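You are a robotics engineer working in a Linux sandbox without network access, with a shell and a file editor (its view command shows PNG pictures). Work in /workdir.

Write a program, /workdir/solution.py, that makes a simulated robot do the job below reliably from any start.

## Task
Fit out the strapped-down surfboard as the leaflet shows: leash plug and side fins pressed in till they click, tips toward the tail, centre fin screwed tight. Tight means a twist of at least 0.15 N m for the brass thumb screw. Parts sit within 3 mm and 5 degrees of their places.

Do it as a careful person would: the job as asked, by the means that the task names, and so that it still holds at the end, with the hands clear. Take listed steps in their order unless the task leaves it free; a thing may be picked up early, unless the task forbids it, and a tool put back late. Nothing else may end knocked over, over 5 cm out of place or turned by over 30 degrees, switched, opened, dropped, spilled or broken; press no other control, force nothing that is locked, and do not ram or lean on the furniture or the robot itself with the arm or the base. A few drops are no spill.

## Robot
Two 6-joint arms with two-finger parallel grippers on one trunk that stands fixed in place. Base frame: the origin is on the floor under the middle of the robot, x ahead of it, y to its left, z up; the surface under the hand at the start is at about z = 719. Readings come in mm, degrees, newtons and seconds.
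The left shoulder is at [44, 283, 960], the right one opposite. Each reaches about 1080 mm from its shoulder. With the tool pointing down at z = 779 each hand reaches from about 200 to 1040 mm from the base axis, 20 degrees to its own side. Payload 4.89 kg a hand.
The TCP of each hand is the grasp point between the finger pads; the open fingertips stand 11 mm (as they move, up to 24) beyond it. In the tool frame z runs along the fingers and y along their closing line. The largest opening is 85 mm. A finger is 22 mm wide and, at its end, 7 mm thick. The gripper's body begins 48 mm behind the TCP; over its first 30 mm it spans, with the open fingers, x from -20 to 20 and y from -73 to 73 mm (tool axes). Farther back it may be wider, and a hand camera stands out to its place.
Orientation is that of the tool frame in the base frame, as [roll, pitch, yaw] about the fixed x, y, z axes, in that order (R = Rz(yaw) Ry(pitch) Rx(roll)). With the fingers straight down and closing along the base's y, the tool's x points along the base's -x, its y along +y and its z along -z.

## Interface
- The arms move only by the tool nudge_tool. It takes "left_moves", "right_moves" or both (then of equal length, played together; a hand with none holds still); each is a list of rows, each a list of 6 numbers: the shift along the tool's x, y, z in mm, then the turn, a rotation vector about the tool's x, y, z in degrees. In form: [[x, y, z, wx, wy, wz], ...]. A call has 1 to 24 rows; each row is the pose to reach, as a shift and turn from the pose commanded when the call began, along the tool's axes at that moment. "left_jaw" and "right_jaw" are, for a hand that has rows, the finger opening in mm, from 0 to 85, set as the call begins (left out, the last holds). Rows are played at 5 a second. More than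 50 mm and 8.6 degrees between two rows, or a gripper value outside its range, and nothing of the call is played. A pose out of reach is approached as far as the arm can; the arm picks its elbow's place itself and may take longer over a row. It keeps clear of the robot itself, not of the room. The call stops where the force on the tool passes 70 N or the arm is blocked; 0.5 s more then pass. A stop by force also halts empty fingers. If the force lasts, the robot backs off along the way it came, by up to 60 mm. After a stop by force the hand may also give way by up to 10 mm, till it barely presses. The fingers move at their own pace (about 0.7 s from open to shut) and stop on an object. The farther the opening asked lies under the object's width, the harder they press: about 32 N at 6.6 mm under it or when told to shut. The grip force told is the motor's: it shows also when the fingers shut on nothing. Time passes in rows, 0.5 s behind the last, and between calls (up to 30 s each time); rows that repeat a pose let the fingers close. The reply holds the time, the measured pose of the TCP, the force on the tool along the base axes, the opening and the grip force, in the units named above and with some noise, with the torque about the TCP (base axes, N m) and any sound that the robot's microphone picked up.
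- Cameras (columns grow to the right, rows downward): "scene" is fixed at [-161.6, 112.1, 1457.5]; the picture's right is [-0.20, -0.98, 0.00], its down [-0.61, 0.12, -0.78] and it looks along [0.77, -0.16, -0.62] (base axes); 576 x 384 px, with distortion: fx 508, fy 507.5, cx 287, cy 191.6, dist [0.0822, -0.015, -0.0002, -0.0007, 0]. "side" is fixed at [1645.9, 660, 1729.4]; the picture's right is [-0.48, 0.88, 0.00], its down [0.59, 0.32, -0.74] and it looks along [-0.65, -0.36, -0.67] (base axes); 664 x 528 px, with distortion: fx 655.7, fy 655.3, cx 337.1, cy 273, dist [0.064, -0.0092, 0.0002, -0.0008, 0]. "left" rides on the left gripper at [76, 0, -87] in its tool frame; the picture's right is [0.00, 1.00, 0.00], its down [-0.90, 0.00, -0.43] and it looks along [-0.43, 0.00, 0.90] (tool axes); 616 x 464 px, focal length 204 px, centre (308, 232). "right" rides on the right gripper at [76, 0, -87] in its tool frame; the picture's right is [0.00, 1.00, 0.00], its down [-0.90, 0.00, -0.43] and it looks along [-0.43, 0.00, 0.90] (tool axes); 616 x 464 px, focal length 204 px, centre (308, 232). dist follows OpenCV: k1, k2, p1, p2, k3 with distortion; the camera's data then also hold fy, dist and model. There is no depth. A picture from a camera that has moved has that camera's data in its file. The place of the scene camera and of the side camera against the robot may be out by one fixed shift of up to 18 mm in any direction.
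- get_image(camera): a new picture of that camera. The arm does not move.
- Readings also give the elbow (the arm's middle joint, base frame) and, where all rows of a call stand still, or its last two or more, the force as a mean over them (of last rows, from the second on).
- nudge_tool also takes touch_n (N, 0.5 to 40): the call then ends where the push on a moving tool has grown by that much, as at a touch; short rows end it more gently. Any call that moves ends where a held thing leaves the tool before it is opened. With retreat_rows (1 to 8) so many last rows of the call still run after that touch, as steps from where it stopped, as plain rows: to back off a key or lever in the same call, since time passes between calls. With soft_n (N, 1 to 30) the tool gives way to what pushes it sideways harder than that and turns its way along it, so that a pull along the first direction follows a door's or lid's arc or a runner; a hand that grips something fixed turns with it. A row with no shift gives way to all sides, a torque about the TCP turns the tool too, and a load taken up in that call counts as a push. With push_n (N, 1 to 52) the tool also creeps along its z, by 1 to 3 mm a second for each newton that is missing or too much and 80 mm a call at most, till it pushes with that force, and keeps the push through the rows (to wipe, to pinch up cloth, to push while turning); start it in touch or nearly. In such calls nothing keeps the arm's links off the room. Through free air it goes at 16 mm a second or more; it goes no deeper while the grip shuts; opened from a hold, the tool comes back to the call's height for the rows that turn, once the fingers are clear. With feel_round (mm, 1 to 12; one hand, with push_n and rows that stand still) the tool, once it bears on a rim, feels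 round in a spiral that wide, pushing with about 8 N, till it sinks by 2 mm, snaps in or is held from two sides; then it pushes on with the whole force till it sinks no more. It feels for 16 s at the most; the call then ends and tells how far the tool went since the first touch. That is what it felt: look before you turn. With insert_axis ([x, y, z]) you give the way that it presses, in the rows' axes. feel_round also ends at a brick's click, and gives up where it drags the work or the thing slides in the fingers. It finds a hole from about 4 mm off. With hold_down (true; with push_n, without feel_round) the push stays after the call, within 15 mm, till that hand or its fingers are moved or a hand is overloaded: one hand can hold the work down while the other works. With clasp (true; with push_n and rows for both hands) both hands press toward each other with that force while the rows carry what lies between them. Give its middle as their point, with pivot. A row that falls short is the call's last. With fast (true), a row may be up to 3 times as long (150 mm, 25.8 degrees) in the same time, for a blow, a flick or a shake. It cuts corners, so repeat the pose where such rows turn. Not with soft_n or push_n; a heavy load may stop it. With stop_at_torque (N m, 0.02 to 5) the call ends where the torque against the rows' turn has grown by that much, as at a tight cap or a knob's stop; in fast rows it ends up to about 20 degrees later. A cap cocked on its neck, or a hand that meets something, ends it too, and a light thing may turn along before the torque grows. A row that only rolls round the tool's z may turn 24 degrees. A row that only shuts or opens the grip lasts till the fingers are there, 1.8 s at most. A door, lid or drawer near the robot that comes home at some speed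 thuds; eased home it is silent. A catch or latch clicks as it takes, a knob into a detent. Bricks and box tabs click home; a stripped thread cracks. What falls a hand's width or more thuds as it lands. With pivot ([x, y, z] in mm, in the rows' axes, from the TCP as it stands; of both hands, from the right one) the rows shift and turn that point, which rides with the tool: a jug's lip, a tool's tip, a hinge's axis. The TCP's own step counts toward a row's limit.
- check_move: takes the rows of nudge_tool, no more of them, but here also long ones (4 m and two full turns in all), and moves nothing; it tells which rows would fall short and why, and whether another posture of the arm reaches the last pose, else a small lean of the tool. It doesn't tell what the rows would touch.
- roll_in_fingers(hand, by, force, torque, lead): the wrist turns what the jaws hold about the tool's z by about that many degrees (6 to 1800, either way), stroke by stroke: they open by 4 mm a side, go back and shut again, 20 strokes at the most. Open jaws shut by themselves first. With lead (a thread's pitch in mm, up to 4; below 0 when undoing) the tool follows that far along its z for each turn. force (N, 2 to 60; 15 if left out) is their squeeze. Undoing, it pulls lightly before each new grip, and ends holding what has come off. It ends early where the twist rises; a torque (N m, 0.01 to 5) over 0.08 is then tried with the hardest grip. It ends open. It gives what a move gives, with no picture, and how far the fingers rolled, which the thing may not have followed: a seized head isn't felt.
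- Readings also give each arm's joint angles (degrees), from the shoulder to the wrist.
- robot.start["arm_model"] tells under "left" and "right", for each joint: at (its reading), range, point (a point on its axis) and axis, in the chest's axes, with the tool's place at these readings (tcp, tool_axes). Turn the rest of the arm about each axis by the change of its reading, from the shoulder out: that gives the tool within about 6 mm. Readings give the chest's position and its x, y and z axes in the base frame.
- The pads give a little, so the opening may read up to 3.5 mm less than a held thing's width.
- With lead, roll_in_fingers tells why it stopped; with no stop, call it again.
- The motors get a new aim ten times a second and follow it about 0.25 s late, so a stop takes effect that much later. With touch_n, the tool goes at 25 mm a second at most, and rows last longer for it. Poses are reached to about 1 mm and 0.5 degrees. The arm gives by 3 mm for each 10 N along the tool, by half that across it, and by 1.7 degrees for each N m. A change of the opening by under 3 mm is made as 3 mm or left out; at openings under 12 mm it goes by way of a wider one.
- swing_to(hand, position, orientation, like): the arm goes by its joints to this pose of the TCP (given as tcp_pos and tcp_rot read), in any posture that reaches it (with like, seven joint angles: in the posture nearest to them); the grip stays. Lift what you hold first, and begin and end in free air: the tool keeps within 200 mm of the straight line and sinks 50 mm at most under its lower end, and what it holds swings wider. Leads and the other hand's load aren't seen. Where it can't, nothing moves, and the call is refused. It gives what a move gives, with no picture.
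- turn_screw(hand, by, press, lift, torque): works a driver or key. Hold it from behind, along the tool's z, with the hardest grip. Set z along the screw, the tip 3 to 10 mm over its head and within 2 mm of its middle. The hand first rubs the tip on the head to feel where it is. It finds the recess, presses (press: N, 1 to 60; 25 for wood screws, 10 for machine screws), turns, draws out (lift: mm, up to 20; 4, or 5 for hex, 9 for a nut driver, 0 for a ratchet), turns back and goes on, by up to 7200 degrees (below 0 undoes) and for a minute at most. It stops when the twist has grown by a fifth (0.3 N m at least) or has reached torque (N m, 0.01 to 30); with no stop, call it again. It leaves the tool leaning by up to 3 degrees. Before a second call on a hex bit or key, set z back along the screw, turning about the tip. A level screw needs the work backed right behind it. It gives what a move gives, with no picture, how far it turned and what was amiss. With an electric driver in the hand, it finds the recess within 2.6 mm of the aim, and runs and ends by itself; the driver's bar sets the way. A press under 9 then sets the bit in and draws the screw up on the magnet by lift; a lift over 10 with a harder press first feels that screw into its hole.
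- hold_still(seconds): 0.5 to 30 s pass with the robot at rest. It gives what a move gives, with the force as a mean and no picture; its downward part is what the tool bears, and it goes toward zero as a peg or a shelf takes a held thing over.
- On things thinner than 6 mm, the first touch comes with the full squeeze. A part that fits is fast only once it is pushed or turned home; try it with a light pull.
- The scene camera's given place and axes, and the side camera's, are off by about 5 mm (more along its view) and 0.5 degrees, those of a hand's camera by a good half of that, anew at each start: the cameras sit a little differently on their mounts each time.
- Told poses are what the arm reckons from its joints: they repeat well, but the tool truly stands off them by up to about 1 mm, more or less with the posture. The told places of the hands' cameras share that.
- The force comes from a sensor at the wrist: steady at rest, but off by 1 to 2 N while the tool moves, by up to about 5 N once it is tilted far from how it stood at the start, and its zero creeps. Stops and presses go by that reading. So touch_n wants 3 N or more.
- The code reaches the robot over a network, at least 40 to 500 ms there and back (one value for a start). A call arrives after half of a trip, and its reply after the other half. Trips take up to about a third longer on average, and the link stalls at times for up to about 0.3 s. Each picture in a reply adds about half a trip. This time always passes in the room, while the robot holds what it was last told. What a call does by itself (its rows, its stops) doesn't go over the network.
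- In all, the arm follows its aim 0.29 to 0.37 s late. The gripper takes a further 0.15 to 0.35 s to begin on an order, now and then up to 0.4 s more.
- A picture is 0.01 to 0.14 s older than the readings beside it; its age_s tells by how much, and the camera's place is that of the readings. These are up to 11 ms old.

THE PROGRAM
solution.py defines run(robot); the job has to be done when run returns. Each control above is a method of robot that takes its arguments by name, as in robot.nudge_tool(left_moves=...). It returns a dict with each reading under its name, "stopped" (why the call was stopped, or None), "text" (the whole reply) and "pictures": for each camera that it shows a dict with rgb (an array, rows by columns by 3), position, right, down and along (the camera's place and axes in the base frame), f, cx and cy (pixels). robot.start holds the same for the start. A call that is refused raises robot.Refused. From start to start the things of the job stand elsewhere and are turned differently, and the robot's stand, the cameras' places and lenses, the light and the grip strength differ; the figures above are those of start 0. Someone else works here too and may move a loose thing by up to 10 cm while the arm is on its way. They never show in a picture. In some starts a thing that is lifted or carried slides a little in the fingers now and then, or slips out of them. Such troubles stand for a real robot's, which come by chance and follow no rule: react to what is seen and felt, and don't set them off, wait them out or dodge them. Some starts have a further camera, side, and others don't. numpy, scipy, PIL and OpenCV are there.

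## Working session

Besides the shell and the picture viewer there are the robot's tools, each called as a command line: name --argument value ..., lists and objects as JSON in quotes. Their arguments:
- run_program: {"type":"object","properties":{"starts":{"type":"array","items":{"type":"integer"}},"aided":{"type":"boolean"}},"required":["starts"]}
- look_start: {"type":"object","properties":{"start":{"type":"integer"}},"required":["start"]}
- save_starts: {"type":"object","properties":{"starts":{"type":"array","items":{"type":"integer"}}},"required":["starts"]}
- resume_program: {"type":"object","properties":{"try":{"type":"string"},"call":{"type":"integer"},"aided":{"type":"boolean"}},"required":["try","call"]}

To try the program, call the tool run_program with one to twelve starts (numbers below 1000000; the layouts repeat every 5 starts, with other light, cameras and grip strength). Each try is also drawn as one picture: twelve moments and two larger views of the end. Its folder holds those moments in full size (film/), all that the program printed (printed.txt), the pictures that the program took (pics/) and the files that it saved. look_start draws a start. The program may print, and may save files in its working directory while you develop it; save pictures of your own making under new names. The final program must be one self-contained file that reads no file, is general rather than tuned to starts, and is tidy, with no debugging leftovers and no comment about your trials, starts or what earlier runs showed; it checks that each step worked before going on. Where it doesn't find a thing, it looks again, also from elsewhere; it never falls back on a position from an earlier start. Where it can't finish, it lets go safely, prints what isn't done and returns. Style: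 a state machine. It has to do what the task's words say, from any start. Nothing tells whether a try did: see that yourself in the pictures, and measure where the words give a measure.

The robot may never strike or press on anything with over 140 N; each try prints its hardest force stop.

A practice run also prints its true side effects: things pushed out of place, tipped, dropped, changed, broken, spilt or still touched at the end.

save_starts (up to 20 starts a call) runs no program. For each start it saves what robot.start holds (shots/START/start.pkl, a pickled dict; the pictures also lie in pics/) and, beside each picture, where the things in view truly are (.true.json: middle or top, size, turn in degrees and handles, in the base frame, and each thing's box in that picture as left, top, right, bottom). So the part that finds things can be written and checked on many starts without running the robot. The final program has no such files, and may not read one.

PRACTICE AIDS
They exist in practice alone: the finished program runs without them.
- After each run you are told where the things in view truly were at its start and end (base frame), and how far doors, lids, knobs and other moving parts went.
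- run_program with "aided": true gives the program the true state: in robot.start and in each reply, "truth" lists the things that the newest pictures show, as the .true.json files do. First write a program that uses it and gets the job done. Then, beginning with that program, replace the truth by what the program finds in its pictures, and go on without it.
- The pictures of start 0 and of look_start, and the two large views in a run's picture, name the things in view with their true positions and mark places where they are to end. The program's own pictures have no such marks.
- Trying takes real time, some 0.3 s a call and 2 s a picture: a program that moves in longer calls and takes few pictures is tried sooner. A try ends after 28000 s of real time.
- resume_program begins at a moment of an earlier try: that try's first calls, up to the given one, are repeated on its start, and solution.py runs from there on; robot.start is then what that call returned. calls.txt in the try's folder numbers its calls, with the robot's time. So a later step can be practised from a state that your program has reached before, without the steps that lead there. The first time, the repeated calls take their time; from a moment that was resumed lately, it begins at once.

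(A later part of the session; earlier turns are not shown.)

View /tmp/show.png

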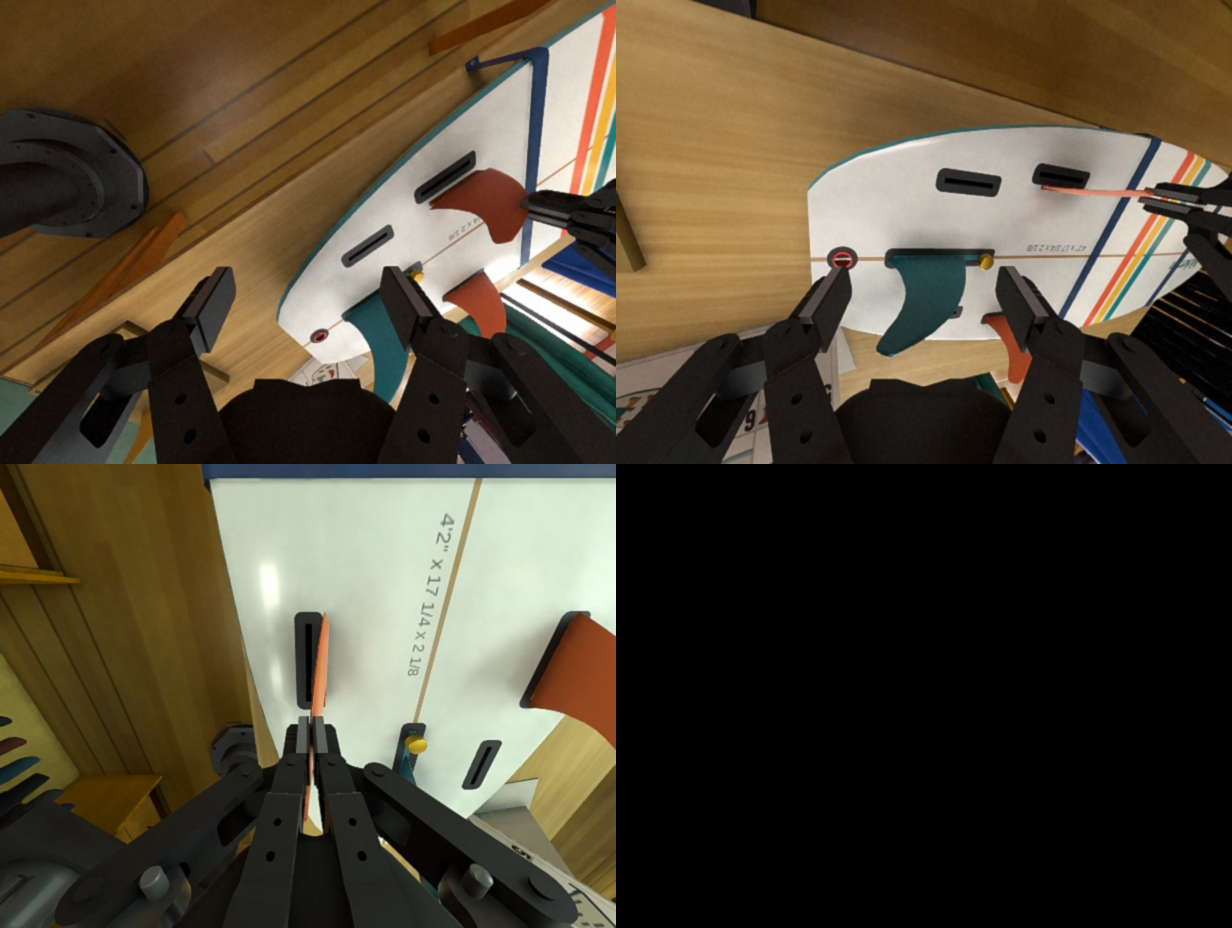

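```bash
cd /workdir && cat dev/wrap.py | head -80; grep -l "shown" runs/*/dbg.txt | xargs grep -c "shown"
```

```text
# ======================= development wrapper (not part of the final program)
import pickle as _pk, traceback as _tb, re as _re
np.set_printoptions(precision=2, suppress=True, linewidth=200)
_run = run
class _Rec:
    def __init__(s, robot):
        s._r = robot; s.start = robot.start; s.Refused = robot.Refused; s.log = []; s.truth = robot.start.get('truth'); s.n = 0
        s._keep('start', {}, robot.start)
    def _keep(s, name, kw, r):
        d = dict(r)
        d['pictures'] = {k: {**p, 'rgb': cv2.imencode('.png', np.asarray(p['rgb']))[1].tobytes()} for k, p in r.get('pictures', {}).items()}
        s.log.append((name, kw, d, _STATE[0]))
    def __getattr__(s, name):
        def f(**kw):
            s.n += 1
            try:
                r = getattr(s._r, name)(**kw)
            except s.Refused as e:
                s.log.append((name, kw, str(e), _STATE[0])); raise
            s._keep(name, kw, r)
            if name == 'get_image' and r.get('truth'): s.truth = r['truth']
            x = [l for l in r['text'].split('\n') if _re.match('heard|stopped', l)]
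            if x: print('      #%d' % s.n, name, [l[:150] for l in x])
            return r
        return f
_STATE = ['']
REC = [None]
def truth_of(part, near=None):
    T = [t for t in (REC[0].truth or []) if part.shape.name in t['name']]
    if near is not None and T: T = [min(T, key=lambda t: norm(np.array(t['centre']) - apply(near, part.shape.hull).mean(0)))]
    return ' '.join('T%s y%d t%d f%d' % (np.array(t['centre'], int), t['yaw'], t['tilt'], t['foot_top_z'][0]) for t in T)
def expect(part, where):
    h = part.shape.hull
    return 'E%s y%.1f t%.1f f%.1f' % (apply(where, (h.max(0) + h.min(0)) / 2).round(1), heading(where[:3, 0]), tilt(where), apply(where, h)[:, 2].min())
import builtins as _b
_LINES = []
def print(*a):
    line = ' '.join(str(x) for x in a); _LINES.append(line)
    if _re.match(r'[A-Z]{3}|X|Not|The|Trace', line) and not _re.search('INJECT|injected', line) or _re.search('crack|force on the tool passed|blocked', line): _b.print(line[:1500 if 'Traceback' in line else 110])
def _wrap_state(name):
    f = getattr(Job, name)
    def g(self):
        _STATE[0] = name
        if name not in QUIET: print('== #%d t=%.0f %s' % (REC[0].n, self.link.readings['t'], name))
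        return f(self)
    setattr(Job, name, g)
QUIET = ()
for _s in State:
    if hasattr(Job, _s.name.lower()): _wrap_state(_s.name.lower())
def run(robot):
    REC[0] = rec = _Rec(robot)
    try:
        _run(rec)
    except Exception:
        print(_tb.format_exc())
    finally:
        open('dbg.txt', 'w').write('\n'.join(_LINES) + '\n')
        _b.print('snaps', sum('snap' in l for l in _LINES), 'tight', sum('rose to the torque' in l and '#' in l for l in _LINES))
        _pk.dump(rec.log, open('log.pkl', 'wb'))
runs/011_start9/dbg.txt:1
runs/013_start27/dbg.txt:1
runs/013_start28/dbg.txt:2
runs/014_start31/dbg.txt:1
runs/015_start19/dbg.txt:2
runs/015_start20/dbg.txt:1
runs/023_start2/dbg.txt:1
runs/025_start7/dbg.txt:3
runs/027_start3/dbg.txt:1
runs/027_start9/dbg.txt:2
runs/028_start43/dbg.txt:10
runs/029_start0/dbg.txt:4
runs/029_start3/dbg.txt:1
runs/029_start4/dbg.txt:2
runs/038_start0/dbg.txt:5
runs/038_start2/dbg.txt:3
runs/041_start47/dbg.txt:1
runs/041_start51/dbg.txt:1
runs/041_start52/dbg.txt:1
runs/041_start53/dbg.txt:1
runs/041_start54/dbg.txt:2
runs/041_start55/dbg.txt:2
runs/042_start106/dbg.txt:3
runs/044_start122/dbg.txt:1
runs/046_start125/dbg.txt:1
runs/046_start130/dbg.txt:1
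runs/047_start62/dbg.txt:3
runs/047_start63/dbg.txt:1
runs/048_start68/dbg.txt:2
runs/048_start77/dbg.txt:2
runs/052_start136/dbg.txt:3
runs/053_start136/dbg.txt:9
```

```bash
cd /workdir && cat src/4_plan.py
```

```text
# ------------------------------------------------------------------------------ planning

# hold: the tool's pose in the part's frame.  The hand comes and goes along its z by `run_in`.
# Only a `firm` grip is used to press a fin home; one that `drags` bears on the part and never shuts.
Grip = namedtuple("Grip", "hold opening width run_in cost firm by_edges drags", defaults=[True, False, False])
# A pose at which a part is let go, in the board's frame, with its foot `sunk` into the board.
Place = namedtuple("Place", "pose sunk final cost", defaults=[0, False, 0])
Move = namedtuple("Move", "cost arm grip source place")
Step = namedtuple("Step", "name shape x y")
BRUSH = 3.5             # how far the balls round a hand may cut into something, where nothing else will do
LAST_RESORT = 5000      # what that costs


class Part:
    def __init__(self, shape, where, slot=None):
        self.shape, self.pose, self.slot = shape, where, slot
        self.first_pose = where
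        self.suspects = []
        self.turn_seen = self.fastened = self.fitted = False
        self.askew = False      # its lie is known too roughly for a grip by its edges to bring it into a mouth


def leaflet(far):
    """The steps in their order; of each pair of fins, the one beyond the centre fin comes first."""
    return [Step("leash plug", PLUG, 0, 0), Step("centre fin", TEAL, -113.1, 0), Step("thumb screw", SCREW, -201.1, 0),
            Step("far front fin", ORANGE, -300, 135 * far), Step("near front fin", ORANGE, -300, -135 * far),
            Step("far rear fin", YELLOW, -150, 110 * far), Step("near rear fin", YELLOW, -150, -110 * far)]


def face_grips(fin):
    """Pinches of the blade's middle or tip, leaning toward nose or tail, with the palm clear."""
    for firm, lean, turn in itertools.product((True, False), range(-60, 61, 5), (0, 180)):
        x, z, cost = (0.1, 0.62, 0) if firm else (0.34, 0.85, 220)
        hold = pose(x * fin.height, 0, z * fin.height, ry=lean) @ DOWN @ pose(rz=turn)
        edge = apply(inv(hold), fin.hull)
        back = max(0, -38 - edge[np.abs(edge[:, 0]) < 35, 2].min())
        run_in = 30 - edge[:, 2].min() - back
        yield Grip(hold @ pose(z=-back), 26, (1.5, 9.0), run_in, cost + abs(lean) + turn / 3, firm)


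def edge_grips(fin):
    """Grips across the blade from either side, at its middle or near its tip.

    The blade tapers, so that it squeezes out unless the fingers reach well past it.
    """
    middle, tip = (fin.chord, fin.chord_width), (fin.tip_chord, fin.tip_width)
    kinds = [(middle, 50, 2 + fingertip(fin.chord_width), 150), (middle, 50, 15.5, 500), (middle, 60, 13, 500),
             (middle, 70, 10.5, 500), (middle, 90, 10, 600), (tip, 70, 13, 900), (tip, 90, 11, 900), (tip, 110, 9, 900)]
    kinds += [(middle, lean, 10, 1300) for lean in (30, 40, 50, 110, 130)]
    for ((chord, width), lean, bite, cost), side, turn in itertools.product(kinds, (1, -1), (90, -90)):
        hold = chord @ pose(rx=side * lean) @ DOWN @ pose(z=bite - fingertip(width), rz=turn)
        yield Grip(hold, min(85, width + 22), (0.75 * width, 1.15 * width + 2), 37 + bite,
                   cost + 20 * (side * turn > 0), bite > 16, True)


def flat_grips(fin):
    """A blade that lies flat is too thin to pinch; so its tab or tongue is pinched, or the fingertips drag it."""
    tab, length, half = pose(z=-7), 2 * fin.half_tab, fin.thickness / 2
    kinds = [(tab, length - 18, length - 18, -half, 300)]
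    kinds += [(fin.chord @ pose(z=-20, ry=turn), 28, 28, 0.5 - half, 400) for turn in (0, 60, 120)]
    kinds.append((fin.tip_chord @ pose(ry=90), 20, 20, -1.5, 900))
    if length < 75:
        kinds.append((tab, 85, length, half - 0.5, 300))
    if fin is TEAL:
        kinds.append((pose(-81, 0, -5, ry=90), 26, 6, half - 0.5, 300))
    for (frame, opening, width, bite, cost), lean, side, turn in itertools.product(
            kinds, (45, 65, 85, 125, 140), (1, -1), (90, -90)):
        corner = pose(0, side * 11 * np.sign(90 - lean), fingertip(width))
        hold = frame @ pose(y=side * bite, rx=side * lean) @ DOWN @ inv(corner) @ pose(rz=turn)
        yield Grip(hold, opening, (width - 4, width + 4), 50, cost + abs(lean - 85), False, False, bite < 0)


def round_grips(shape):
    """Grips across the head from above, from aside or from below, with the fingertips off the ground."""
    tips = [(0, -13, 0), (10, -12.5, 0), (20, -11, 0), (30, -9, 1), (45, -7, 1.5), (65, -4.5, 4),
            (90, -shape.head / 2, 6), (115, -13.5, 4), (135, -11.7, 4.6), (150, -7.5, 1.5), (180, -4, 0)]
    for (lean, z, beyond), turn, flip in itertools.product(tips, range(0, 180, 30 if shape is PLUG else 180), (0, 180)):
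        hold = pose(z=z, rz=turn) @ pose(ry=lean) @ DOWN @ pose(z=beyond - fingertip(24), rz=flip)
        yield Grip(hold, 38, (20.0, 27.0), 26, 2 * min(lean, 45) + turn / 6)


def skew_grips(shape):
    """Grips aslant or end to end, which only serve to fetch a lying plug or screw out of a corner."""
    tips = [(45, 1), (65, 4), (90, 6), (115, 4), (135, 1)]
    for (lean, beyond), skew, flip in itertools.product(tips, (-60, -30, 30, 60, 90), (0, 180)):
        hold = pose(*shape.middle, rx=skew) @ pose(ry=lean) @ DOWN @ pose(z=beyond - fingertip(24), rz=flip)
        width = 2 * np.abs(apply(inv(hold), shape.hull)[:, 1]).max()
        yield Grip(hold, round(width) + 11, (11.0, 35.0), 26, 600 + abs(skew), False, True)


def grips_for(shape):
    if isinstance(shape, Fin):
        return [*face_grips(shape), *edge_grips(shape), *flat_grips(shape)]
    return [*round_grips(shape), *skew_grips(shape)]


def alike(shape, where):
    """The poses that come to the same for a round part that stands on an end."""
    if isinstance(shape, Fin) or abs(where[2, 2]) < 0.9:
        return [where]
    return [where @ pose(rz=turn) for turn in range(0, 360, 180 if shape is PLUG and where[2, 2] > 0 else 20)]


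def laid_flat(fin, frame):
    """A fin on either face, with its chord across the origin of a level frame and its tip toward the frame's x."""
    return [frame @ pose(z=fin.thickness / 2, ry=90) @ pose(rz=side) @ inv(fin.chord) for side in (90, -90)]


def drag_path(fin, start, end):
    middle = pose(*fin.middle)
    return [row @ inv(middle) for row in rows_through([start @ middle, end @ middle], 15)]


class Bench:
    """What is known of the workplace, and the ways that the arms may take through it."""

    def __init__(self, arms, board):
        self.arms, self.board = arms, board
        self.rack = None
        self.table_edge = np.inf    # how far from the board's middle the table ends on the robot's side
        self.parts = []

    def stock_rack(self, rack, order):
        self.rack = rack
        self.parts = [Part(fin, rack @ pose(y=y), y) for y, fin in zip(RACK_SLOTS, order)]

    def find_table_edge(self, views):
        y = -self.far_side * STRAP_ANCHOR
        edge = line_edges((80, y, -BOARD_OVER_TABLE), (400, y, -BOARD_OVER_TABLE), (0, np.sign(y), 0), 4)
        fit = fit_pose([(view, edge, any_edge) for view in views], self.board, (0, 15, 0, 0, 0, 0), (10, 4, 2))
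        print('Edge', six(inv(self.board) @ fit.pose)[1], round(fit.share, 2), fit.count)  # DBG
        if fit.count > 60:
            self.table_edge = abs(y + (inv(self.board) @ fit.pose)[1, 3])

    def other(self, arm):
        return self.arms[1 - self.arms.index(arm)]

    @property
    def table(self):
        return self.board[2, 3] - BOARD_OVER_TABLE

    @property
    def far_side(self):
        return -np.sign(inv(self.board)[1, 3])

    def outside(self, points):
        """How far points lie outside the table, the board and the rack, seen from above."""
        x, y, _ = np.moveaxis(apply(inv(self.board), points), -1, 0)
        table = -self.far_side * y - self.table_edge
        board = np.maximum(np.abs(y) - np.interp(x, *BOARD_PLAN), x - BOARD_PLAN[0][-1])
        x, y, _ = np.moveaxis(apply(inv(self.rack), points), -1, 0)
        return table, board, np.max([RACK_PLAN[0][0] - x, x - RACK_PLAN[0][1], np.abs(y) - RACK_PLAN[1][1]], axis=0)

    def ground(self, points):
        """The points of the board, the rack or the table under these."""
        _, off_board, off_rack = self.outside(points)
        on_board = (off_board < 0) & (points[..., 2] > self.board[2, 3] - BOARD_THICKNESS)
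        height = np.select([on_board, off_rack < 0], [self.board[2, 3], self.rack[2, 3] - 1], self.table)
        return points * (1, 1, 0) + height[..., None] * UP

    def mask(self, view, sought, point):
        """Hides what could cover the part sought at a point, or be taken for it."""
        eye = view.camera[:3, 3]
        over = placed(self.board, np.r_[point[:2], self.board[2, 3]])
        deck = self.ground(level_grid(over, 0.7 * norm(point - eye), 4))
        deck = deck[deck[..., 2] > point[2] + BOARD_THICKNESS]
        if len(deck):
            view.hide(np.vstack([deck, deck - 30 * UP]), 2)
        for part in self.parts:
            nearer = norm(apply(part.pose, part.shape.middle) - eye) < norm(point - eye)
            if part is not sought and (nearer or part.shape is sought.shape or isinstance(sought.shape, Round)):
                view.hide(apply(part.pose, part.shape.crown), 2)
        return view

    def fit_loose(self, views, shape, guess, **options):
        fit = fit_loose_fin if isinstance(shape, Fin) else fit_loose_round
        return fit(views, shape, guess, self.ground(apply(guess, shape.balance))[2], **options)

    def over_mouth(self, point):
        offsets = np.abs(apply(inv(self.board), point)[:2] - FLANGES[:, :2])
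        return np.all(offsets < FLANGES[:, 2:] / 2 - 5, axis=1).any() or self.outside(point)[2] < 0

    def find(self, views, shape, point, half, hunches):
        """The best fit for a part that lies anyhow within `half` of a point, or else at one of these poses.

        Where nothing fits, it is the likeliest pose, with no share.
        """
        def judged(guess):
            fit = self.fit_loose(views, shape, guess)
            middle = apply(fit.pose, shape.middle)
            over = apply(fit.pose, shape.hull)[:, 2].min() - self.ground(middle)[2]
            lowest = -26 if isinstance(shape, Fin) else -5 - self.over_mouth(middle) * (shape.depth - shape.seated - 2)
            painted = paint_share(views, shape, fit.pose, 0.8 * shape.crown + 0.2 * shape.middle) > 0.25
            return fit if fit.count > 50 and painted and not -60 < over < lowest else Fit(guess, 0.0, 0)

        if len(views) < 2:
            return Fit(hunches[0], 0.0, 0)
        ground = self.ground(level_grid(placed(self.board, point), half, 3))
        if isinstance(shape, Fin):
            fits = [judged(where) for where in fin_poses(views, shape, ground, self.board) + hunches]
        else:
            spots = round_spots(views, shape, ground)
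            fits = [judged(where) for spot in spots[:3] for where in resting_poses(shape, spot, shape.rests)]
            fits += map(judged, hunches)
            if len(spots) and best_of(fits).share < 0.8:
                cocked = best_of(map(judged, resting_poses(shape, spots[0], COCKED)))
                fits.append(judged(judged(cocked.pose).pose))
        for fit in sorted(fits, key=lambda fit: -fit.count * (2 - 1 / max(fit.share, 0.01)))[:3]: print('    fit', round(fit.share, 2), fit.count, six(inv(self.board) @ fit.pose), round(tilt(fit.pose)))  # DBG
        return best_of(fits)

    def clearances(self, balls, ignore, others=None):
        """The least room from balls to each of the table, board, rack, leaflet, all parts but one and other balls."""
        centres = balls[:, :3]
        x, y, z = apply(inv(self.board), centres).T
        off_table, off_board, off_rack = self.outside(centres)
        before_leaflet = 185 + 0.35 * z - self.far_side * y
        rooms = [np.maximum(off_table - 25, np.clip(off_table, z + BOARD_OVER_TABLE, z + BOARD_OVER_TABLE + 14)),
                 np.max([off_board, z, -BOARD_THICKNESS - z], axis=0),
                 np.maximum(off_rack, centres[:, 2] - self.rack[2, 3] + 1),
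                 np.max([before_leaflet, z - 185, -130 - x], axis=0)]
        hulls = np.vstack([apply(where, part.shape.hull)
                           for part in self.parts if part is not ignore for where in [part.pose] + part.suspects])
        rooms.append(cKDTree(hulls, balanced_tree=False).query(centres)[0] - 3)
        if others is not None:
            rooms.append(np.min(norm(centres[:, None] - others[:, :3], axis=2) - others[:, 3], axis=1))
        return np.min(rooms - balls[:, 3], axis=1)

    def room(self, arm, tools, opening, part=None, held=None, alone=False):
        """The least room round the arm, and round the part if it is held and may sag, at these poses.

        The other arm counts as it stands, or at its rest if this one is to work alone.
        """
        balls = [arm.posture(tool, opening).balls for tool in tools]
        if held is not None:
            sag = UP * (22 if isinstance(part.shape, Fin) else 0)
            balls += [np.insert(apply(tool @ held, part.shape.hull) - sag, 3, 3, axis=1) for tool in tools]
        other = self.other(arm)
        keep_out = other.keep_out_at_rest if alone else other.keep_out(other.aim)
        return min(self.clearances(np.vstack(balls), part, keep_out))

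    def way_over(self, arm, corners, floor, margin, room):
        """The lowest way over a line of poses that keeps above a floor; None if there is none."""
        stations = corners[:1]
        for corner in corners[1:]:
            stations += arm.sweep(stations[-1], corner)
        line = stations[:1] + rows_through(stations, 28)

        def lifted(tool, height):
            return arm.within_reach(raised(tool, height - tool[2, 3]), 2)

        heights = np.r_[line[0][2, 3], np.full(len(line) - 2, floor), line[-1][2, 3]]
        for i, tool in enumerate(line):
            while (lack := margin - room([lifted(tool, heights[i])])) > 0:
                heights[i] += max(lack, 6)
                if heights[i] > floor + 500:
                    return None
        heights = np.minimum(np.maximum.accumulate(heights), np.maximum.accumulate(heights[::-1])[::-1])
        way = [*map(lifted, line, ndimage.maximum_filter(heights, 3)), corners[-1]]
        rows = rows_through(corners[:1] + way, 28)
        clear = room(rows) > min(0, room(corners[:1]) - 1, max(-10, room(corners[-1:]) - 1))
        return way if clear and all(arm.reaches(row, 0, 0) for row in rows[2:]) else None

    def route(self, arm, goal, opening, part=None, held=None):
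        """A clear way to a pose, or None.  A part is carried low and away from the edges, so that it can't fall far."""
        def room(tools):
            return self.room(arm, tools, opening, part, held)

        def risk(way):
            points = np.array([tool[:3, 3] for tool in [start] + way])
            drops = (points - self.ground(points))[:, 2]
            outward = np.maximum(0, np.abs(apply(inv(self.board), points[1:])[:, 1] - 10 * self.far_side) - 70)
            return norm(np.diff(points, axis=0), axis=1) @ (20 + drops[1:] - min(drops[0], drops[-1]) + 2 * outward)

        def over(tool, x, y):
            return placed(tool, apply(self.board, (x, y, 0)))

        def drawn_in(tool):
            return pose(*140 * unit((arm.base - tool[:3, 3]) * (1, 1, 0))) @ tool

        def ways(detours, floors, margin):
            for floor, detour in itertools.product(floors, detours):
                if way := self.way_over(arm, [start, *detour, goal], floor, margin, room):
                    yield way

        start = arm.aim
        low, high = sorted((start[2, 3], goal[2, 3]))
        if held is not None:
            (x, y, _), (goal_x, goal_y, _) = apply(inv(self.board), [start[:3, 3], goal[:3, 3]])
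            lanes = [[over(goal, min(x, 140), lane), over(goal, goal_x, lane)] for lane in (goal_y, -95, -60, 60, 95)]
            lanes += [[over(start, min(x, 160), y), *lane] for lane in lanes]
            if best := min(ways([[], *lanes], [low], 13), key=risk, default=None):
                return best
        detours = [[], [drawn_in(goal)], [drawn_in(start)], [drawn_in(start), drawn_in(goal)],
                   [arm.upright(arm.base + (520, 0, 140))]]
        sidesteps = [[pose(*way) @ start] for way in ring_edges((0, 0, 0), 90, 6)[:, 0]]
        return next(itertools.chain(ways(detours, (high, low), 20), ways(sidesteps, [low], 3)), None)

    def lookout(self, arms, point, wishes, taken, nearest, part):
        """An arm and a free pose with a plain sight of a point, from near a direction wished and from none taken."""
        options = []
        for distance, slant, bearing, side in itertools.product(
                nearest + np.arange(0, 200, 60), (55, 40, 22), range(0, 360, 20), (1, -1)):
            frame = placed(self.board, point) @ pose(rz=bearing)
            eye = apply(frame @ pose(rx=side * slant), UP * distance)
            tool = placed(frame @ pose(rx=side * max(0, slant - 38)) @ DOWN, eye)
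            tool = tool @ pose(*-CAMERA + (distance / 6, 0, 0))
            astray = np.arccos(min(1, np.max(unit(np.array(wishes)) @ unit(eye - point))))
            options += [(astray + distance / 300 + np.dot(gap(arm.aim, tool), (1 / 2000, 1 / 400)), arm, tool)
                        for arm in arms if all(other @ unit(eye - point) < 0.93 for other in taken)]
        for _, arm, tool in sorted(options, key=lambda option: option[0]):
            if arm.reaches(tool, 12) and self.room(arm, [tool], 85) > 24:
                sight = np.insert(np.linspace(point, apply(tool, CAMERA), 20)[2:], 3, 5, axis=1)
                other = self.other(arm)
                if min(self.clearances(sight, part, other.keep_out(other.aim))) > 0 and self.route(arm, tool, 85):
                    return arm, tool
        return None

    def places(self, step, part):
        """A part's own place, then those from which it can be taken anew, by another grip or hand.

        The plug is keyed; so one that has toppled is first to be stood on the board, where its bar shows.
        """
        shape, far = step.shape, self.far_side
        sunk = shape.depth - shape.standing
        places = [Place(pose(step.x, step.y, shape.standing), sunk, True)]
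        if isinstance(shape, Round):
            lying = [Place(where) for where in resting_poses(shape, np.array([step.x - 80, -55 * far, -1]), shape.rests)
                     if apply(where, shape.hull)[:, 2].min() > -4]
            return lying if shape is PLUG and not part.turn_seen else places + lying
        if step.y * far > 0:
            places.append(Place(pose(step.x, -step.y, shape.standing), sunk))
        places.append(Place(inv(self.board) @ part.first_pose, sunk))
        if shape is not TEAL:
            places += [Place(place.pose @ pose(rz=180), sunk) for place in places]
        frames = [edge @ pose(x=0.19 * shape.height) for edge in self.edges()]
        frames += [pose(-310, 70 * far, rz=turn) @ pose(x=20) for turn in range(0, 360, 60)]
        lying = [Place(where, cost=150 * self.off_table(apply(frame, (60, 0, 0))))
                 for frame in frames for where in laid_flat(shape, frame)]
        if abs(part.pose[2, 1]) > 0.85:
            flat = inv(self.board) @ self.flattened(shape, part.pose) @ pose(*shape.middle)
            lying += [Place(flat @ pose(x, 0, z, ry=turn) @ pose(*-shape.middle))
                      for x, z, turn in itertools.product((-60, 0, 60), (-90, -40, 50), (-70, 0, 70))]
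        return places + [place for place in lying if self.may_lie(part, self.board @ place.pose)]

    def edges(self):
        """Level frames on the edges of the board, the table and the rack, with x pointing outward."""
        far = self.far_side
        rail = np.array([(x, -far * np.interp(x, *BOARD_PLAN)) for x in range(-410, 0, 65)])
        edges = [pose(*(a + b) / 2, rz=heading(b - a) - 90 * far) for a, b in zip(rail, rail[1:])]
        if self.table_edge < np.inf:
            edges += [pose(x, -far * self.table_edge, -BOARD_OVER_TABLE, rz=-90 * far) for x in (100, 150)]
        return edges + [inv(self.board) @ self.rack @ pose(x, y, -1, rz=180 * (x < 0))
                        for x in RACK_PLAN[0] for y in (-60, -20, 20, 60)]

    def off_table(self, point):
        """Whether a point in the board's frame may have no table under it."""
        return -self.far_side * point[1] > self.table_edge or apply(inv(self.rack) @ self.board, point)[0] > 90

    def flattened(self, fin, where):
        """The pose in which a leaning fin would lie flat on what is under its tab."""
        return fin.flattened(where, self.ground(apply(where, -UP * fin.depth))[2])

    def elbow_room(self, part, poses, height=8):
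        """The clearances beside a fin that lies flat at these poses, at this height over it."""
        points = np.vstack([apply(where, part.shape.hull) for where in poses]) + height * UP
        return self.clearances(np.insert(points, 3, 3, axis=1), part)

    def overhangs(self, fin, poses):
        """How far a flat fin's tab or balance point is, at each pose, beyond the edge of what bears it at the last."""
        points = [fin.balance, (-fin.half_tab, 0, -7), (fin.half_tab, 0, -7)]
        floors = np.array([self.table, self.board[2, 3], self.rack[2, 3]])
        outside = self.outside(np.array([apply(where, points) for where in poses]))
        return outside[np.abs(floors - poses[-1][2, 3]).argmin()].max(axis=1)

    def may_lie(self, part, where):
        return min(self.elbow_room(part, [where])) > 2 and max(self.overhangs(part.shape, [where])) < -6

    def drag_cost(self, part, start, end):
        """What it costs to drag a part from pose to pose; infinite unless it lies flat, is borne and meets nothing.

        A fin that is propped up may be drawn off what lies under it.
        """
        fin = part.shape
        if isinstance(fin, Round) or start[2, 1] * end[2, 1] < 0.85 or abs(self.flattened(fin, start) - end)[2, 3] > 3:
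            return np.inf
        path = drag_path(fin, start, end)
        overhangs = self.overhangs(fin, [start] + path)
        height = 8 if abs(start[2, 1]) > 0.999 else 22
        tolerated = np.minimum(0, self.elbow_room(part, [start], height))
        clear = all(self.elbow_room(part, path[1:] + [end], height) > tolerated)
        return 5 * len(path) if clear and max(overhangs) <= max(-6, overhangs[0]) else np.inf

    def lift_off(self, shape, where):
        """The poses through which a part is taken up; one at or under the board's edge is first drawn out."""
        hull = apply(where, shape.hull)
        if hull[:, 2].min() < self.board[2, 3] - BOARD_THICKNESS and self.outside(hull)[1].min() < 10:
            ways = self.board[:3, 0], -self.far_side * self.board[:3, 1], self.far_side * self.board[:3, 1]
            for distance, way in itertools.product(range(20, 200, 10), ways):
                if self.outside(hull + distance * way)[1].min() > 25:
                    return [pose(*out * way + up * UP) @ where for out, up in ((0, 5), (distance, 5), (distance, 26))]
        return [raised(where, 26)]

    def strain(self, arm, grip, part, poses):
        """What it costs in reach and room to grip a part at the first pose and hold it at the others; or infinite."""
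        tools = [where @ grip.hold for where in poses]
        if tools[0][2, 2] > 0.1 or not arm.reaches(tools[0], 2):
            return np.inf
        shut = self.room(arm, tools, np.mean(grip.width), part, alone=True)
        if shut < -BRUSH:
            return np.inf
        coming = [tools[0] @ pose(z=-grip.run_in * share) for share in (0, 0.5, 1)]
        slack, roll, ease, *_ = zip(*map(arm.posture, coming + tools[1:]))
        if min(slack) < 2 or min(ease) < 1:
            return np.inf
        room = self.room(arm, coming, grip.opening, part, alone=True)
        lifted = tools[-1][2, 3] - tools[0][2, 3]
        column = [raised(tools[-1], height) for height in (-lifted / 2, 14, 28)]
        shut = min(shut, self.room(arm, column, np.mean(grip.width), part, alone=True))
        if min(room, shut) < -BRUSH:
            return np.inf
        brushes = min(room, shut) < 0
        return 2 * max(0, 14 - slack[-1]) + 4 * max(0, 6 - room) + abs(roll[-1]) / 20 + LAST_RESORT * brushes

    def plan(self, part, places, shunned=(), in_hand=None):
        """The first move of the cheapest chain of moves that brings a part to the first of these places.

        shunned: poses of the tool at which grasps have failed; in_hand: the arm and grip that hold it now.
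        """
        holds = list(itertools.product(self.arms, grips_for(part.shape))) + [in_hand] * bool(in_hand)
        prices = np.array([200 + grip.cost for _, grip in holds])

        def strains(where, failed=()):
            poses = alike(part.shape, where)
            table = np.array([[self.strain(arm, grip, part, lift)
                               + sum(80 * np.exp(-gap(lift[0] @ grip.hold, tool)[1] / 30) for tool in failed)
                               for arm, grip in holds]
                              for lift in ([each] + self.lift_off(part.shape, each) for each in poses)])
            if part.shape is PLUG:    # it is turned no more than need be
                table += np.c_[[gap(each, part.pose)[1] / 5 for each in poses]]
            return table.min(axis=0), np.array(poses)[table.argmin(axis=0)]

        def drags(start):
            costs = [self.drag_cost(part, start, self.board @ place.pose) for place in places]
            return np.where([grip.drags for _, grip in holds], np.c_[costs], 0)

        here, sources = strains(part.pose, shunned)
        if in_hand:
            here = np.r_[np.full(len(holds) - 1, np.inf), 0]
        there, targets = map(np.array, zip(*(strains(self.board @ place.pose) for place in places)))
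        unsure = np.outer([place.sunk > 0 for place in places], [grip.by_edges for _, grip in holds])
        there += (unsure * [grip.cost for _, grip in holds] + np.c_[[place.cost for place in places]]) / 2
        hops = np.min(there[:, None] + there + prices + [drags(self.board @ place.pose) for place in places], axis=2)
        to_go = np.r_[0, np.full(len(places) - 1, np.inf)]
        for _ in places:
            to_go = np.minimum(to_go, np.min(hops + to_go, axis=1))
        costs = here + prices + drags(part.pose) + there + to_go[:, None] + LAST_RESORT * part.askew * unsure
        i, j = np.unravel_index(costs.argmin(), costs.shape)
        return Move(costs[i, j], *holds[j], sources[j], places[i]._replace(pose=inv(self.board) @ targets[i, j]))
```

```bash
cd /workdir && grep -h -B3 "shown" runs/04[1-8]_*/dbg.txt runs/052*/dbg.txt | grep "shown\|^[A-Z]" | cut -c1-190; cat src/2_arm.py
```

```text
ENTER: the teal centre fin touches too early
  shown [ 0.6  -0.02 -5.78  0.   -2.93  0.  ] 0.74 103 3 E[848.9  -0.3 928.2] y-98.8 t2.7 f851.8 T[849  -3 928] y-99 t2 f850
ENTER: the thumb screw does not go in
  shown [ 6.93  0.   -0.52 -0.   -3.26 -0.  ] 0.69 54 3 E[839.8 363.4 864.8] y-1.9 t3.4 f850.1 T[837 364 867] y-107 t1 f852
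ENTER: the teal centre fin touches too early
  shown [  2.65   0.03 -11.18   0.    -3.47   0.  ] 0.91 127 3 E[848.5  -2.8 922.4] y-99.0 t3.6 f845.4 T[848  -4 922] y-99 t3 f842
ENTER: the orange side fin touches too early
  shown [ 5.31  0.   -8.25  0.   -3.29  0.  ] 0.82 91 3 E[751.7 114.6 913.1] y-104.0 t3.2 f846.9 T[752 114 912] y-104 t3 f846
ENTER: the teal centre fin touches too early
  shown [  0.62   0.   -17.6    0.    -0.44  -0.  ] 0.83 163 3 E[760.8 298.8 910.3] y-120.6 t0.5 f835.3 T[761 299 910] y-121 t1 f834
ENTER: the yellow side fin does not go in
  shown [-3.08  7.41 -3.04  8.15 -0.6  -2.49] 0.76 80 3 E[681.8 373.4 901.9] y-123.4 t8.2 f849.6 T[682 374 902] y-122 t8 f848
CARRY: the left arm stopped: stopped in row 5 (left hand): the force on the tool changed by as much as was asked; the commanded pose now lies on the row's line, as far along as the tool got
  shown [ -7.88   0.1  -38.8   -0.     5.07   0.  ] 0.81 102 3 E[788.8 203.2 891.3] y-128.7 t5.0 f811.9 T[789 203 890] y-129 t4 f808
ENTER: the yellow side fin touches too early
  shown [  0.4   -0.   -25.09   0.     0.77  -0.  ] 0.83 114 3 E[883.6 146.1 881.8] y-128.8 t0.9 f828.7 T[884 146 882] y-129 t0 f829
CARRY: the left arm stopped: stopped in row 6 (left hand): the force on the tool changed by as much as was asked; the commanded pose now lies on the row's line, as far along as the tool got
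  shown [-17.71   0.    13.25  -0.     4.     0.  ] 0.15 17 3 E[798.  311.9 938.2] y-122.0 t3.9 f859.9 T[750 235 909] y59 t98 f808
SHOW: the teal centre fin is not made out in the fingers
  shown [-16.29   0.17   9.35  -0.     1.32   0.  ] 0.23 31 3 E[799.1 312.7 938.9] y-122.0 t1.2 f863.0 T[750 235 914] y59 t97 f814
SHOW: the teal centre fin is not made out in the fingers
  shown [-3.62  0.12 16.56  0.   -1.82  0.  ] 0.2 28 3 E[794.2 304.8 950.6] y-122.0 t2.0 f874.6 T[751 235 919] y59 t97 f819
ENTER: the teal centre fin touches too early
  shown [  4.67  -0.22 -12.15   0.    -2.86   0.1 ] 0.82 112 3 E[848.8  -4.9 923. ] y-99.0 t2.6 f846.6 T[849  -4 921] y-99 t3 f841
ENTER: the teal centre fin touches too early
  shown [ 3.71 -0.05 -5.51 -0.   -3.37 -0.  ] 0.83 103 3 E[786.6 201.5 922.8] y-128.7 t3.1 f846.1 T[787 200 923] y-129 t3 f843
ENTER: the orange side fin touches too early
  shown [ 0.37  0.06 -9.66  0.    0.14 -0.  ] 0.85 120 3 E[785.3 413.8 908.4] y-128.7 t0.1 f845.0 T[785 414 908] y-129 t0 f844
ENTER: the teal centre fin touches too early
  shown [  3.75  -0.17 -24.15   0.    -3.41  -0.  ] 0.93 142 3 E[849.6  -3.7 910.2] y-99.1 t3.4 f833.4 
ENTER: the orange side fin touches too early
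  shown [ 1.68 -2.7  -6.41  1.76 -5.76 -0.5 ] 0.6 40 2 E[1003.7  144.4  918.4] y-99.6 t6.1 f849.8 
ENTER: the yellow side fin touches too early
  shown [ -0.83  -0.   -21.8    0.     0.81   0.  ] 0.91 106 3 E[743.4  32.2 890.4] y-98.9 t1.0 f837.3 
ENTER: the yellow side fin touches too early
  shown [ 2.1  -0.02 -2.67 -0.   -1.04 -0.  ] 0.94 101 3 E[741.7 -35.4 907.3] y-104.0 t0.9 f854.0 
ENTER: the orange side fin does not go in
  shown [-0.15  3.01 -1.58 -1.47 -2.88  0.45] 0.82 55 2 E[1023.    53.5  920.4] y-102.9 t3.2 f854.4 
ENTER: the orange side fin does not go in
  shown [-1.03  0.13 -0.09 -4.46 -2.7   0.53] 0.71 49 2 E[1023.2   54.8  921.5] y-102.8 t5.2 f855.9 
CARRY: the left arm stopped: stopped in row 2 (left hand): the force on the tool changed by as much as was asked; the commanded pose now lies on the row's line, as far along as the tool got
  shown [  1.14  -0.25 -37.62  -0.     1.67   0.  ] 0.59 42 3 E[740.9 179.6 885.1] y-99.1 t1.9 f820.8 
ENTER: the orange side fin does not go in
  shown [-3.05 -0.13 -0.9   0.    1.58 -0.  ] 0.85 91 3 E[743.4 184.5 922. ] y-99.1 t1.6 f857.8 
ENTER: the orange side fin touches too early
  shown [ 0.  0. -0. -0.  0. -0.] 0.0 0 1 E[994.4 370.3 914. ] y-121.9 t0.0 f850.6 T[994 369 909] y-122 t2 f844
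  shown [ 101.3    -0.    113.99   -0.   -120.     -0.  ] 0.0 0 1 E[972.1 334.5 965.3] y58.1 t120.0 f931.3 T[994 369 909] y-122 t2 f844
ENTER: the yellow side fin touches too early
  shown [ 2.03  0.   -6.06 -0.   -2.05  0.  ] 0.87 110 3 E[707.5 373.9 897.5] y-122.1 t2.0 f843.3 T[708 374 897] y-123 t3 f841


# ---------------------------------------------------------------------------------- arms

Posture = namedtuple("Posture", "slack roll ease balls upper_arm")
CAMERA = np.array([76.0, 0.0, -87.0])


def fingertip(opening):
    """How far the fingertips stand beyond the TCP; the fingers swing on 57 mm links."""
    return np.sqrt(57.15 ** 2 - (opening / 2 - 5.5) ** 2) - 32.9


@lru_cache
def hand_balls(opening):
    """Balls (x, y, z, radius) in the tool frame that cover the hand, but for its very tips."""
    y, z = opening / 2, fingertip(opening)
    knuckle = 54 + opening / 10
    finger = [(y + 7, z - 22, 11), (y + 14, z - 42, 15), ((y + 22 + knuckle) / 2, -46, 15), (knuckle, -68, 15)]
    balls = [(0, s * out, back, radius) for s in (1, -1) for out, back, radius in finger]
    balls += [(x, s * (y + 4), z - back, 4) for x in (-7, 7) for s in (1, -1) for back in (7, 15)]
    balls += [(0, s * 18, -68, 20) for s in (1, -1)] + [(77, s * 22, -98, 18) for s in (1, 0, -1)]
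    return np.array(balls + [(0, 0, -110, 42), (-42, 0, -98, 22), (0, 0, -155, 45), (0, 0, -200, 45)])


def hand_blocks(opening):
    """Convex blocks in the tool frame that cover what the hand hides from its own camera."""
    y, z = opening / 2, fingertip(opening)
    pad = [(11, y, z), (11, y + 8, z), (11, y + 15, z - 12), (11, y, z - 40), (11, y + 17, z - 40)]
    links = [(20, y - 1, z - 38), (20, y + 30, z - 42), (20, 5, -75), (20, 75, -75)]
    blocks = [[(sx * a, sy * b, c) for a, b, c in block for sx in (1, -1)]
              for block in (pad, links) for sy in (1, -1)]
    return blocks + [[(a, sy * 40, c) for a, c in ((-30, -45), (20, -48), (38, -82)) for sy in (1, -1)]]


def rows_through(stations, step):
    """Poses `step` mm apart on straight lines from the first station through the others."""
    rows = []
    for start, end in zip(stations, stations[1:]):
        distance, angle = gap(start, end)
        count = int(np.ceil(max(distance / step, angle / min(7.0, step), 1)))
        rows += [between(start, end, (i + 1) / count) for i in range(count)]
    return rows


class Link:
    """The line to the robot; it keeps the newest readings and all that was heard."""

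    def __init__(self, robot):
        self.robot = robot
        self.readings = robot.start
        self.sounds = []

    def call(self, control, **arguments):
        try:
            reply = getattr(self.robot, control)(**arguments)
        except self.robot.Refused as refusal:
            raise Trouble(f"{control} was refused: {refusal}") from refusal
        self.sounds += [line for line in reply["text"].splitlines() if line.startswith("heard")]
        if "left_tcp_pos" in reply:
            self.readings = reply
        return reply

    def clicks(self):
        return sum("snap" in sound or "click" in sound for sound in self.sounds)


class Arm:
    """One arm with its hand and camera.

    Rows count from the commanded pose, which is never told, and sticking joints leave the
    hand a little off it.  So `aim` follows that pose with a Kalman filter.
    """

    def __init__(self, link, name):
        self.link, self.name = link, name
        self.side = 1 if name == "left" else -1
        self.mount = np.eye(4)
        self.bias = np.zeros(3)
        self.gains = np.ones(3)
        self.calibrated = False
        self.zero = np.zeros(3)
        self.reset_aim()
        model = link.robot.start["arm_model"][name]
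        joints = np.array(model["point"]) + link.readings["chest position"]
        across = np.array(model["axis"][1])
        self.base = joints[0]
        self.upper, self.fore = (norm(np.cross(joints[i + 1] - joints[i], across)) for i in (2, 3))
        self.offset = abs((joints[5] - joints[0]) @ across)
        self.neck, self.length = np.abs(np.array(model["axis"][5:]) @ np.subtract(model["tcp"], model["point"][5]))
        self.rest = self.upright(self.base + (390, self.side * 180, 140))
        self.keep_out_at_rest = self.keep_out(self.rest)

    def read(self, what):
        return self.link.readings[f"{self.name}_{what}"]

    @property
    def tool(self):
        turn = Rotation.from_euler("xyz", self.read("tcp_rot"), degrees=True)
        return pose(*self.read("tcp_pos") - self.bias, *turn.as_rotvec(degrees=True))

    @property
    def opening(self):
        return self.read("grip_width")

    @property
    def force(self):
        return np.array(self.link.readings.get(f"{self.name}_mean force", self.read("wrist_force"))) - self.zero

    def tare(self):
        self.zero = self.zero + self.force

    def reset_aim(self):
        self.aim = self.tool
        self.doubt = np.diag([0.5] * 3 + [0.25] * 3) ** 2

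    def posture(self, tool, opening=30):
        """For a pose of the tool: the reach left over, the last joint's angle, the ease (0 where the arm is cramped,
        at a limit or at a singularity, 1 well clear of that), balls from hand to elbow, and the upper arm's ends."""
        wrist = tool[:3, 3] - self.length * tool[:3, 2]
        out = wrist - self.base
        swing = np.arctan2(out[1], out[0]) + self.side * np.arcsin(min(1, self.offset / norm(out[:2])))
        ahead = np.array([np.cos(swing), np.sin(swing), 0])
        across = np.array([-ahead[1], ahead[0], 0])
        neck = unit(np.cross(tool[:3, 2], across))
        bend = wrist - self.neck * neck
        end = bend + self.side * self.offset * across
        span = norm(end - self.base)
        cosine = (self.upper ** 2 + span ** 2 - self.fore ** 2) / (2 * self.upper * span)
        rise = np.arcsin((end - self.base)[2] / span) + np.arccos(np.clip(cosine, -1, 1))
        elbow = self.base + self.upper * (np.cos(rise) * ahead + np.sin(rise) * UP)
        links = [wrist, wrist - 20 * tool[:3, 2], (wrist + bend) / 2, bend, bend - 20 * neck, (bend + end) / 2]
        links += [end + (elbow - end) * share for share in np.linspace(0, 1, 9)]
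        hand = hand_balls(opening)
        balls = np.vstack([np.c_[apply(tool, hand[:, :3]), hand[:, 3]], np.c_[links, np.full(len(links), 52)]])
        roll = np.degrees(np.arctan2(neck @ tool[:3, 1], -neck @ tool[:3, 0]))
        pitch = 90 + heading((neck @ ahead, neck[2])) - heading(((end - elbow) @ ahead, (end - elbow)[2]))
        off_trunk = min(x - (215 if z < self.base[2] - 75 else 130) for x, _, z in (wrist, bend))
        off_shoulder = min(np.hypot(x - self.base[0], y + self.base[1]) - 230 for x, y, _ in (wrist, bend))
        ease = min((172 - abs(roll)) / 10, (270 - pitch) / 6, (0.93 - abs(tool[:3, 2] @ across)) / 0.08,
                   ((end - self.base) @ ahead - 120) / 30, (span - 240) / 25, off_trunk / 15, off_shoulder / 15)
        upper_arm = np.array([self.base, elbow]) - 138 * self.side * across
        return Posture(self.upper + self.fore - span, roll, ease, balls, upper_arm)

    def keep_out(self, tool):
        """Balls that the other arm has to keep out of; the robot gives the upper arm a wide berth."""
        posture = self.posture(tool, self.opening)
        return np.vstack([posture.balls, np.insert(np.linspace(*posture.upper_arm, 7), 3, 105, axis=1)])

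    def reaches(self, tool, slack, ease=1):
        posture = self.posture(tool)
        return posture.ease >= ease and posture.slack >= slack

    def within_reach(self, tool, slack=6):
        """The pose itself, or else drawn in toward the shoulder."""
        inward = unit((self.base - tool[:3, 3]) * (1, 1, 0))
        for _ in range(4):
            tool = pose(*inward * max(0, slack - self.posture(tool).slack)) @ tool
        return tool

    def rolled(self, tool, roll):
        """The tool turned about its own axis, so that the last joint stands at this angle."""
        return tool @ pose(rz=wrap(roll - self.posture(tool).roll))

    def upright(self, point, roll=0.0):
        return self.rolled(placed(DOWN, point), roll)

    def sweep(self, start, end):
        """Stations up to the end pose that turn the wrist the way that its limits allow."""
        rolls = [self.posture(tool).roll for tool in (start, end)]
        count = int(max(gap(start, end)[1] / 40, abs(rolls[1] - rolls[0]) / 90))
        stations = []
        for share in np.linspace(0, 1, count + 2)[1:-1]:
            mixed = start + (end - start) * share
            along = unit(mixed[:3, 2])
            lean = unit(np.cross(-UP, along)) * np.degrees(np.arccos(np.clip(-along[2], -1, 1)))
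            stations.append(self.rolled(pose(*mixed[:3, 3], *lean) @ DOWN, np.interp(share, (0, 1), rolls)))
        return stations + [end]

    def move(self, *stations, step=40.0, jaw=None, touch=None, rest=2):
        """Goes straight through the stations, `step` mm a row.  False if the robot stopped short."""
        path = rows_through((self.aim,) + stations, step)
        path += [path[-1] if path else self.aim] * rest
        for first in range(0, len(path), 24):
            batch = path[first:first + 24]
            order = {f"{self.name}_moves": [six(inv(self.aim) @ row).tolist() for row in batch]}
            if jaw is not None and first == 0:
                order[f"{self.name}_jaw"] = min(jaw, 85)
            if touch:
                order["touch_n"] = touch
            stopped = self.link.call("nudge_tool", **order)["stopped"]
            if stopped:
                if "row's line" in stopped:
                    self._follow(min(rows_through([self.aim] + batch, 0.2), key=lambda row: gap(row, self.tool)[0]))
                    self.doubt[:3, :3] += 0.25 ** 2 * np.eye(3)
                else:
                    self.reset_aim()
                if "left the tool" in stopped:
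                    raise Trouble(f"the part slipped out of the {self.name} hand")
                return False
            self._follow(batch[-1])
        return True

    def _follow(self, aim):
        carry = np.eye(6)
        carry[:3, 3:] = np.radians(np.cross(np.eye(3), aim[:3, 3] - self.aim[:3, 3])).T
        self.doubt = carry @ self.doubt @ carry.T + np.diag([0.03] * 3 + [0.003] * 3) ** 2
        self.aim = aim

    def glide(self, *stations, **options):
        """A move that has to end in free air."""
        if not self.move(*stations, **options):
            raise Trouble(f"the {self.name} arm stopped: {self.link.readings['stopped']}")
        self.settle()
        self.tare()

    def settle(self):
        """Corrects the aim by a reading taken in free air."""
        tool = self.tool
        error = np.r_[tool[:3, 3] - self.aim[:3, 3], six(tool @ inv(self.aim))[3:]]
        if norm(error[:3]) > 7 + 4 * np.sqrt(np.trace(self.doubt[:3, :3])):
            self.reset_aim()
            raise Trouble(f"the {self.name} arm fell short by {norm(error[:3]):.0f} mm")
        gain = self.doubt @ inv(self.doubt + np.diag([0.4] * 3 + [0.2] * 3) ** 2)
        change = gain @ error
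        self.doubt = self.doubt - gain @ self.doubt
        self.aim = placed(pose(0, 0, 0, *change[3:]) @ self.aim, self.aim[:3, 3] + change[:3])

    def set_jaw(self, opening):
        self.move(jaw=opening, rest=7)

    def look(self):
        return View(self.link.call("get_image", camera=self.name)["pictures"][self.name], self)
```

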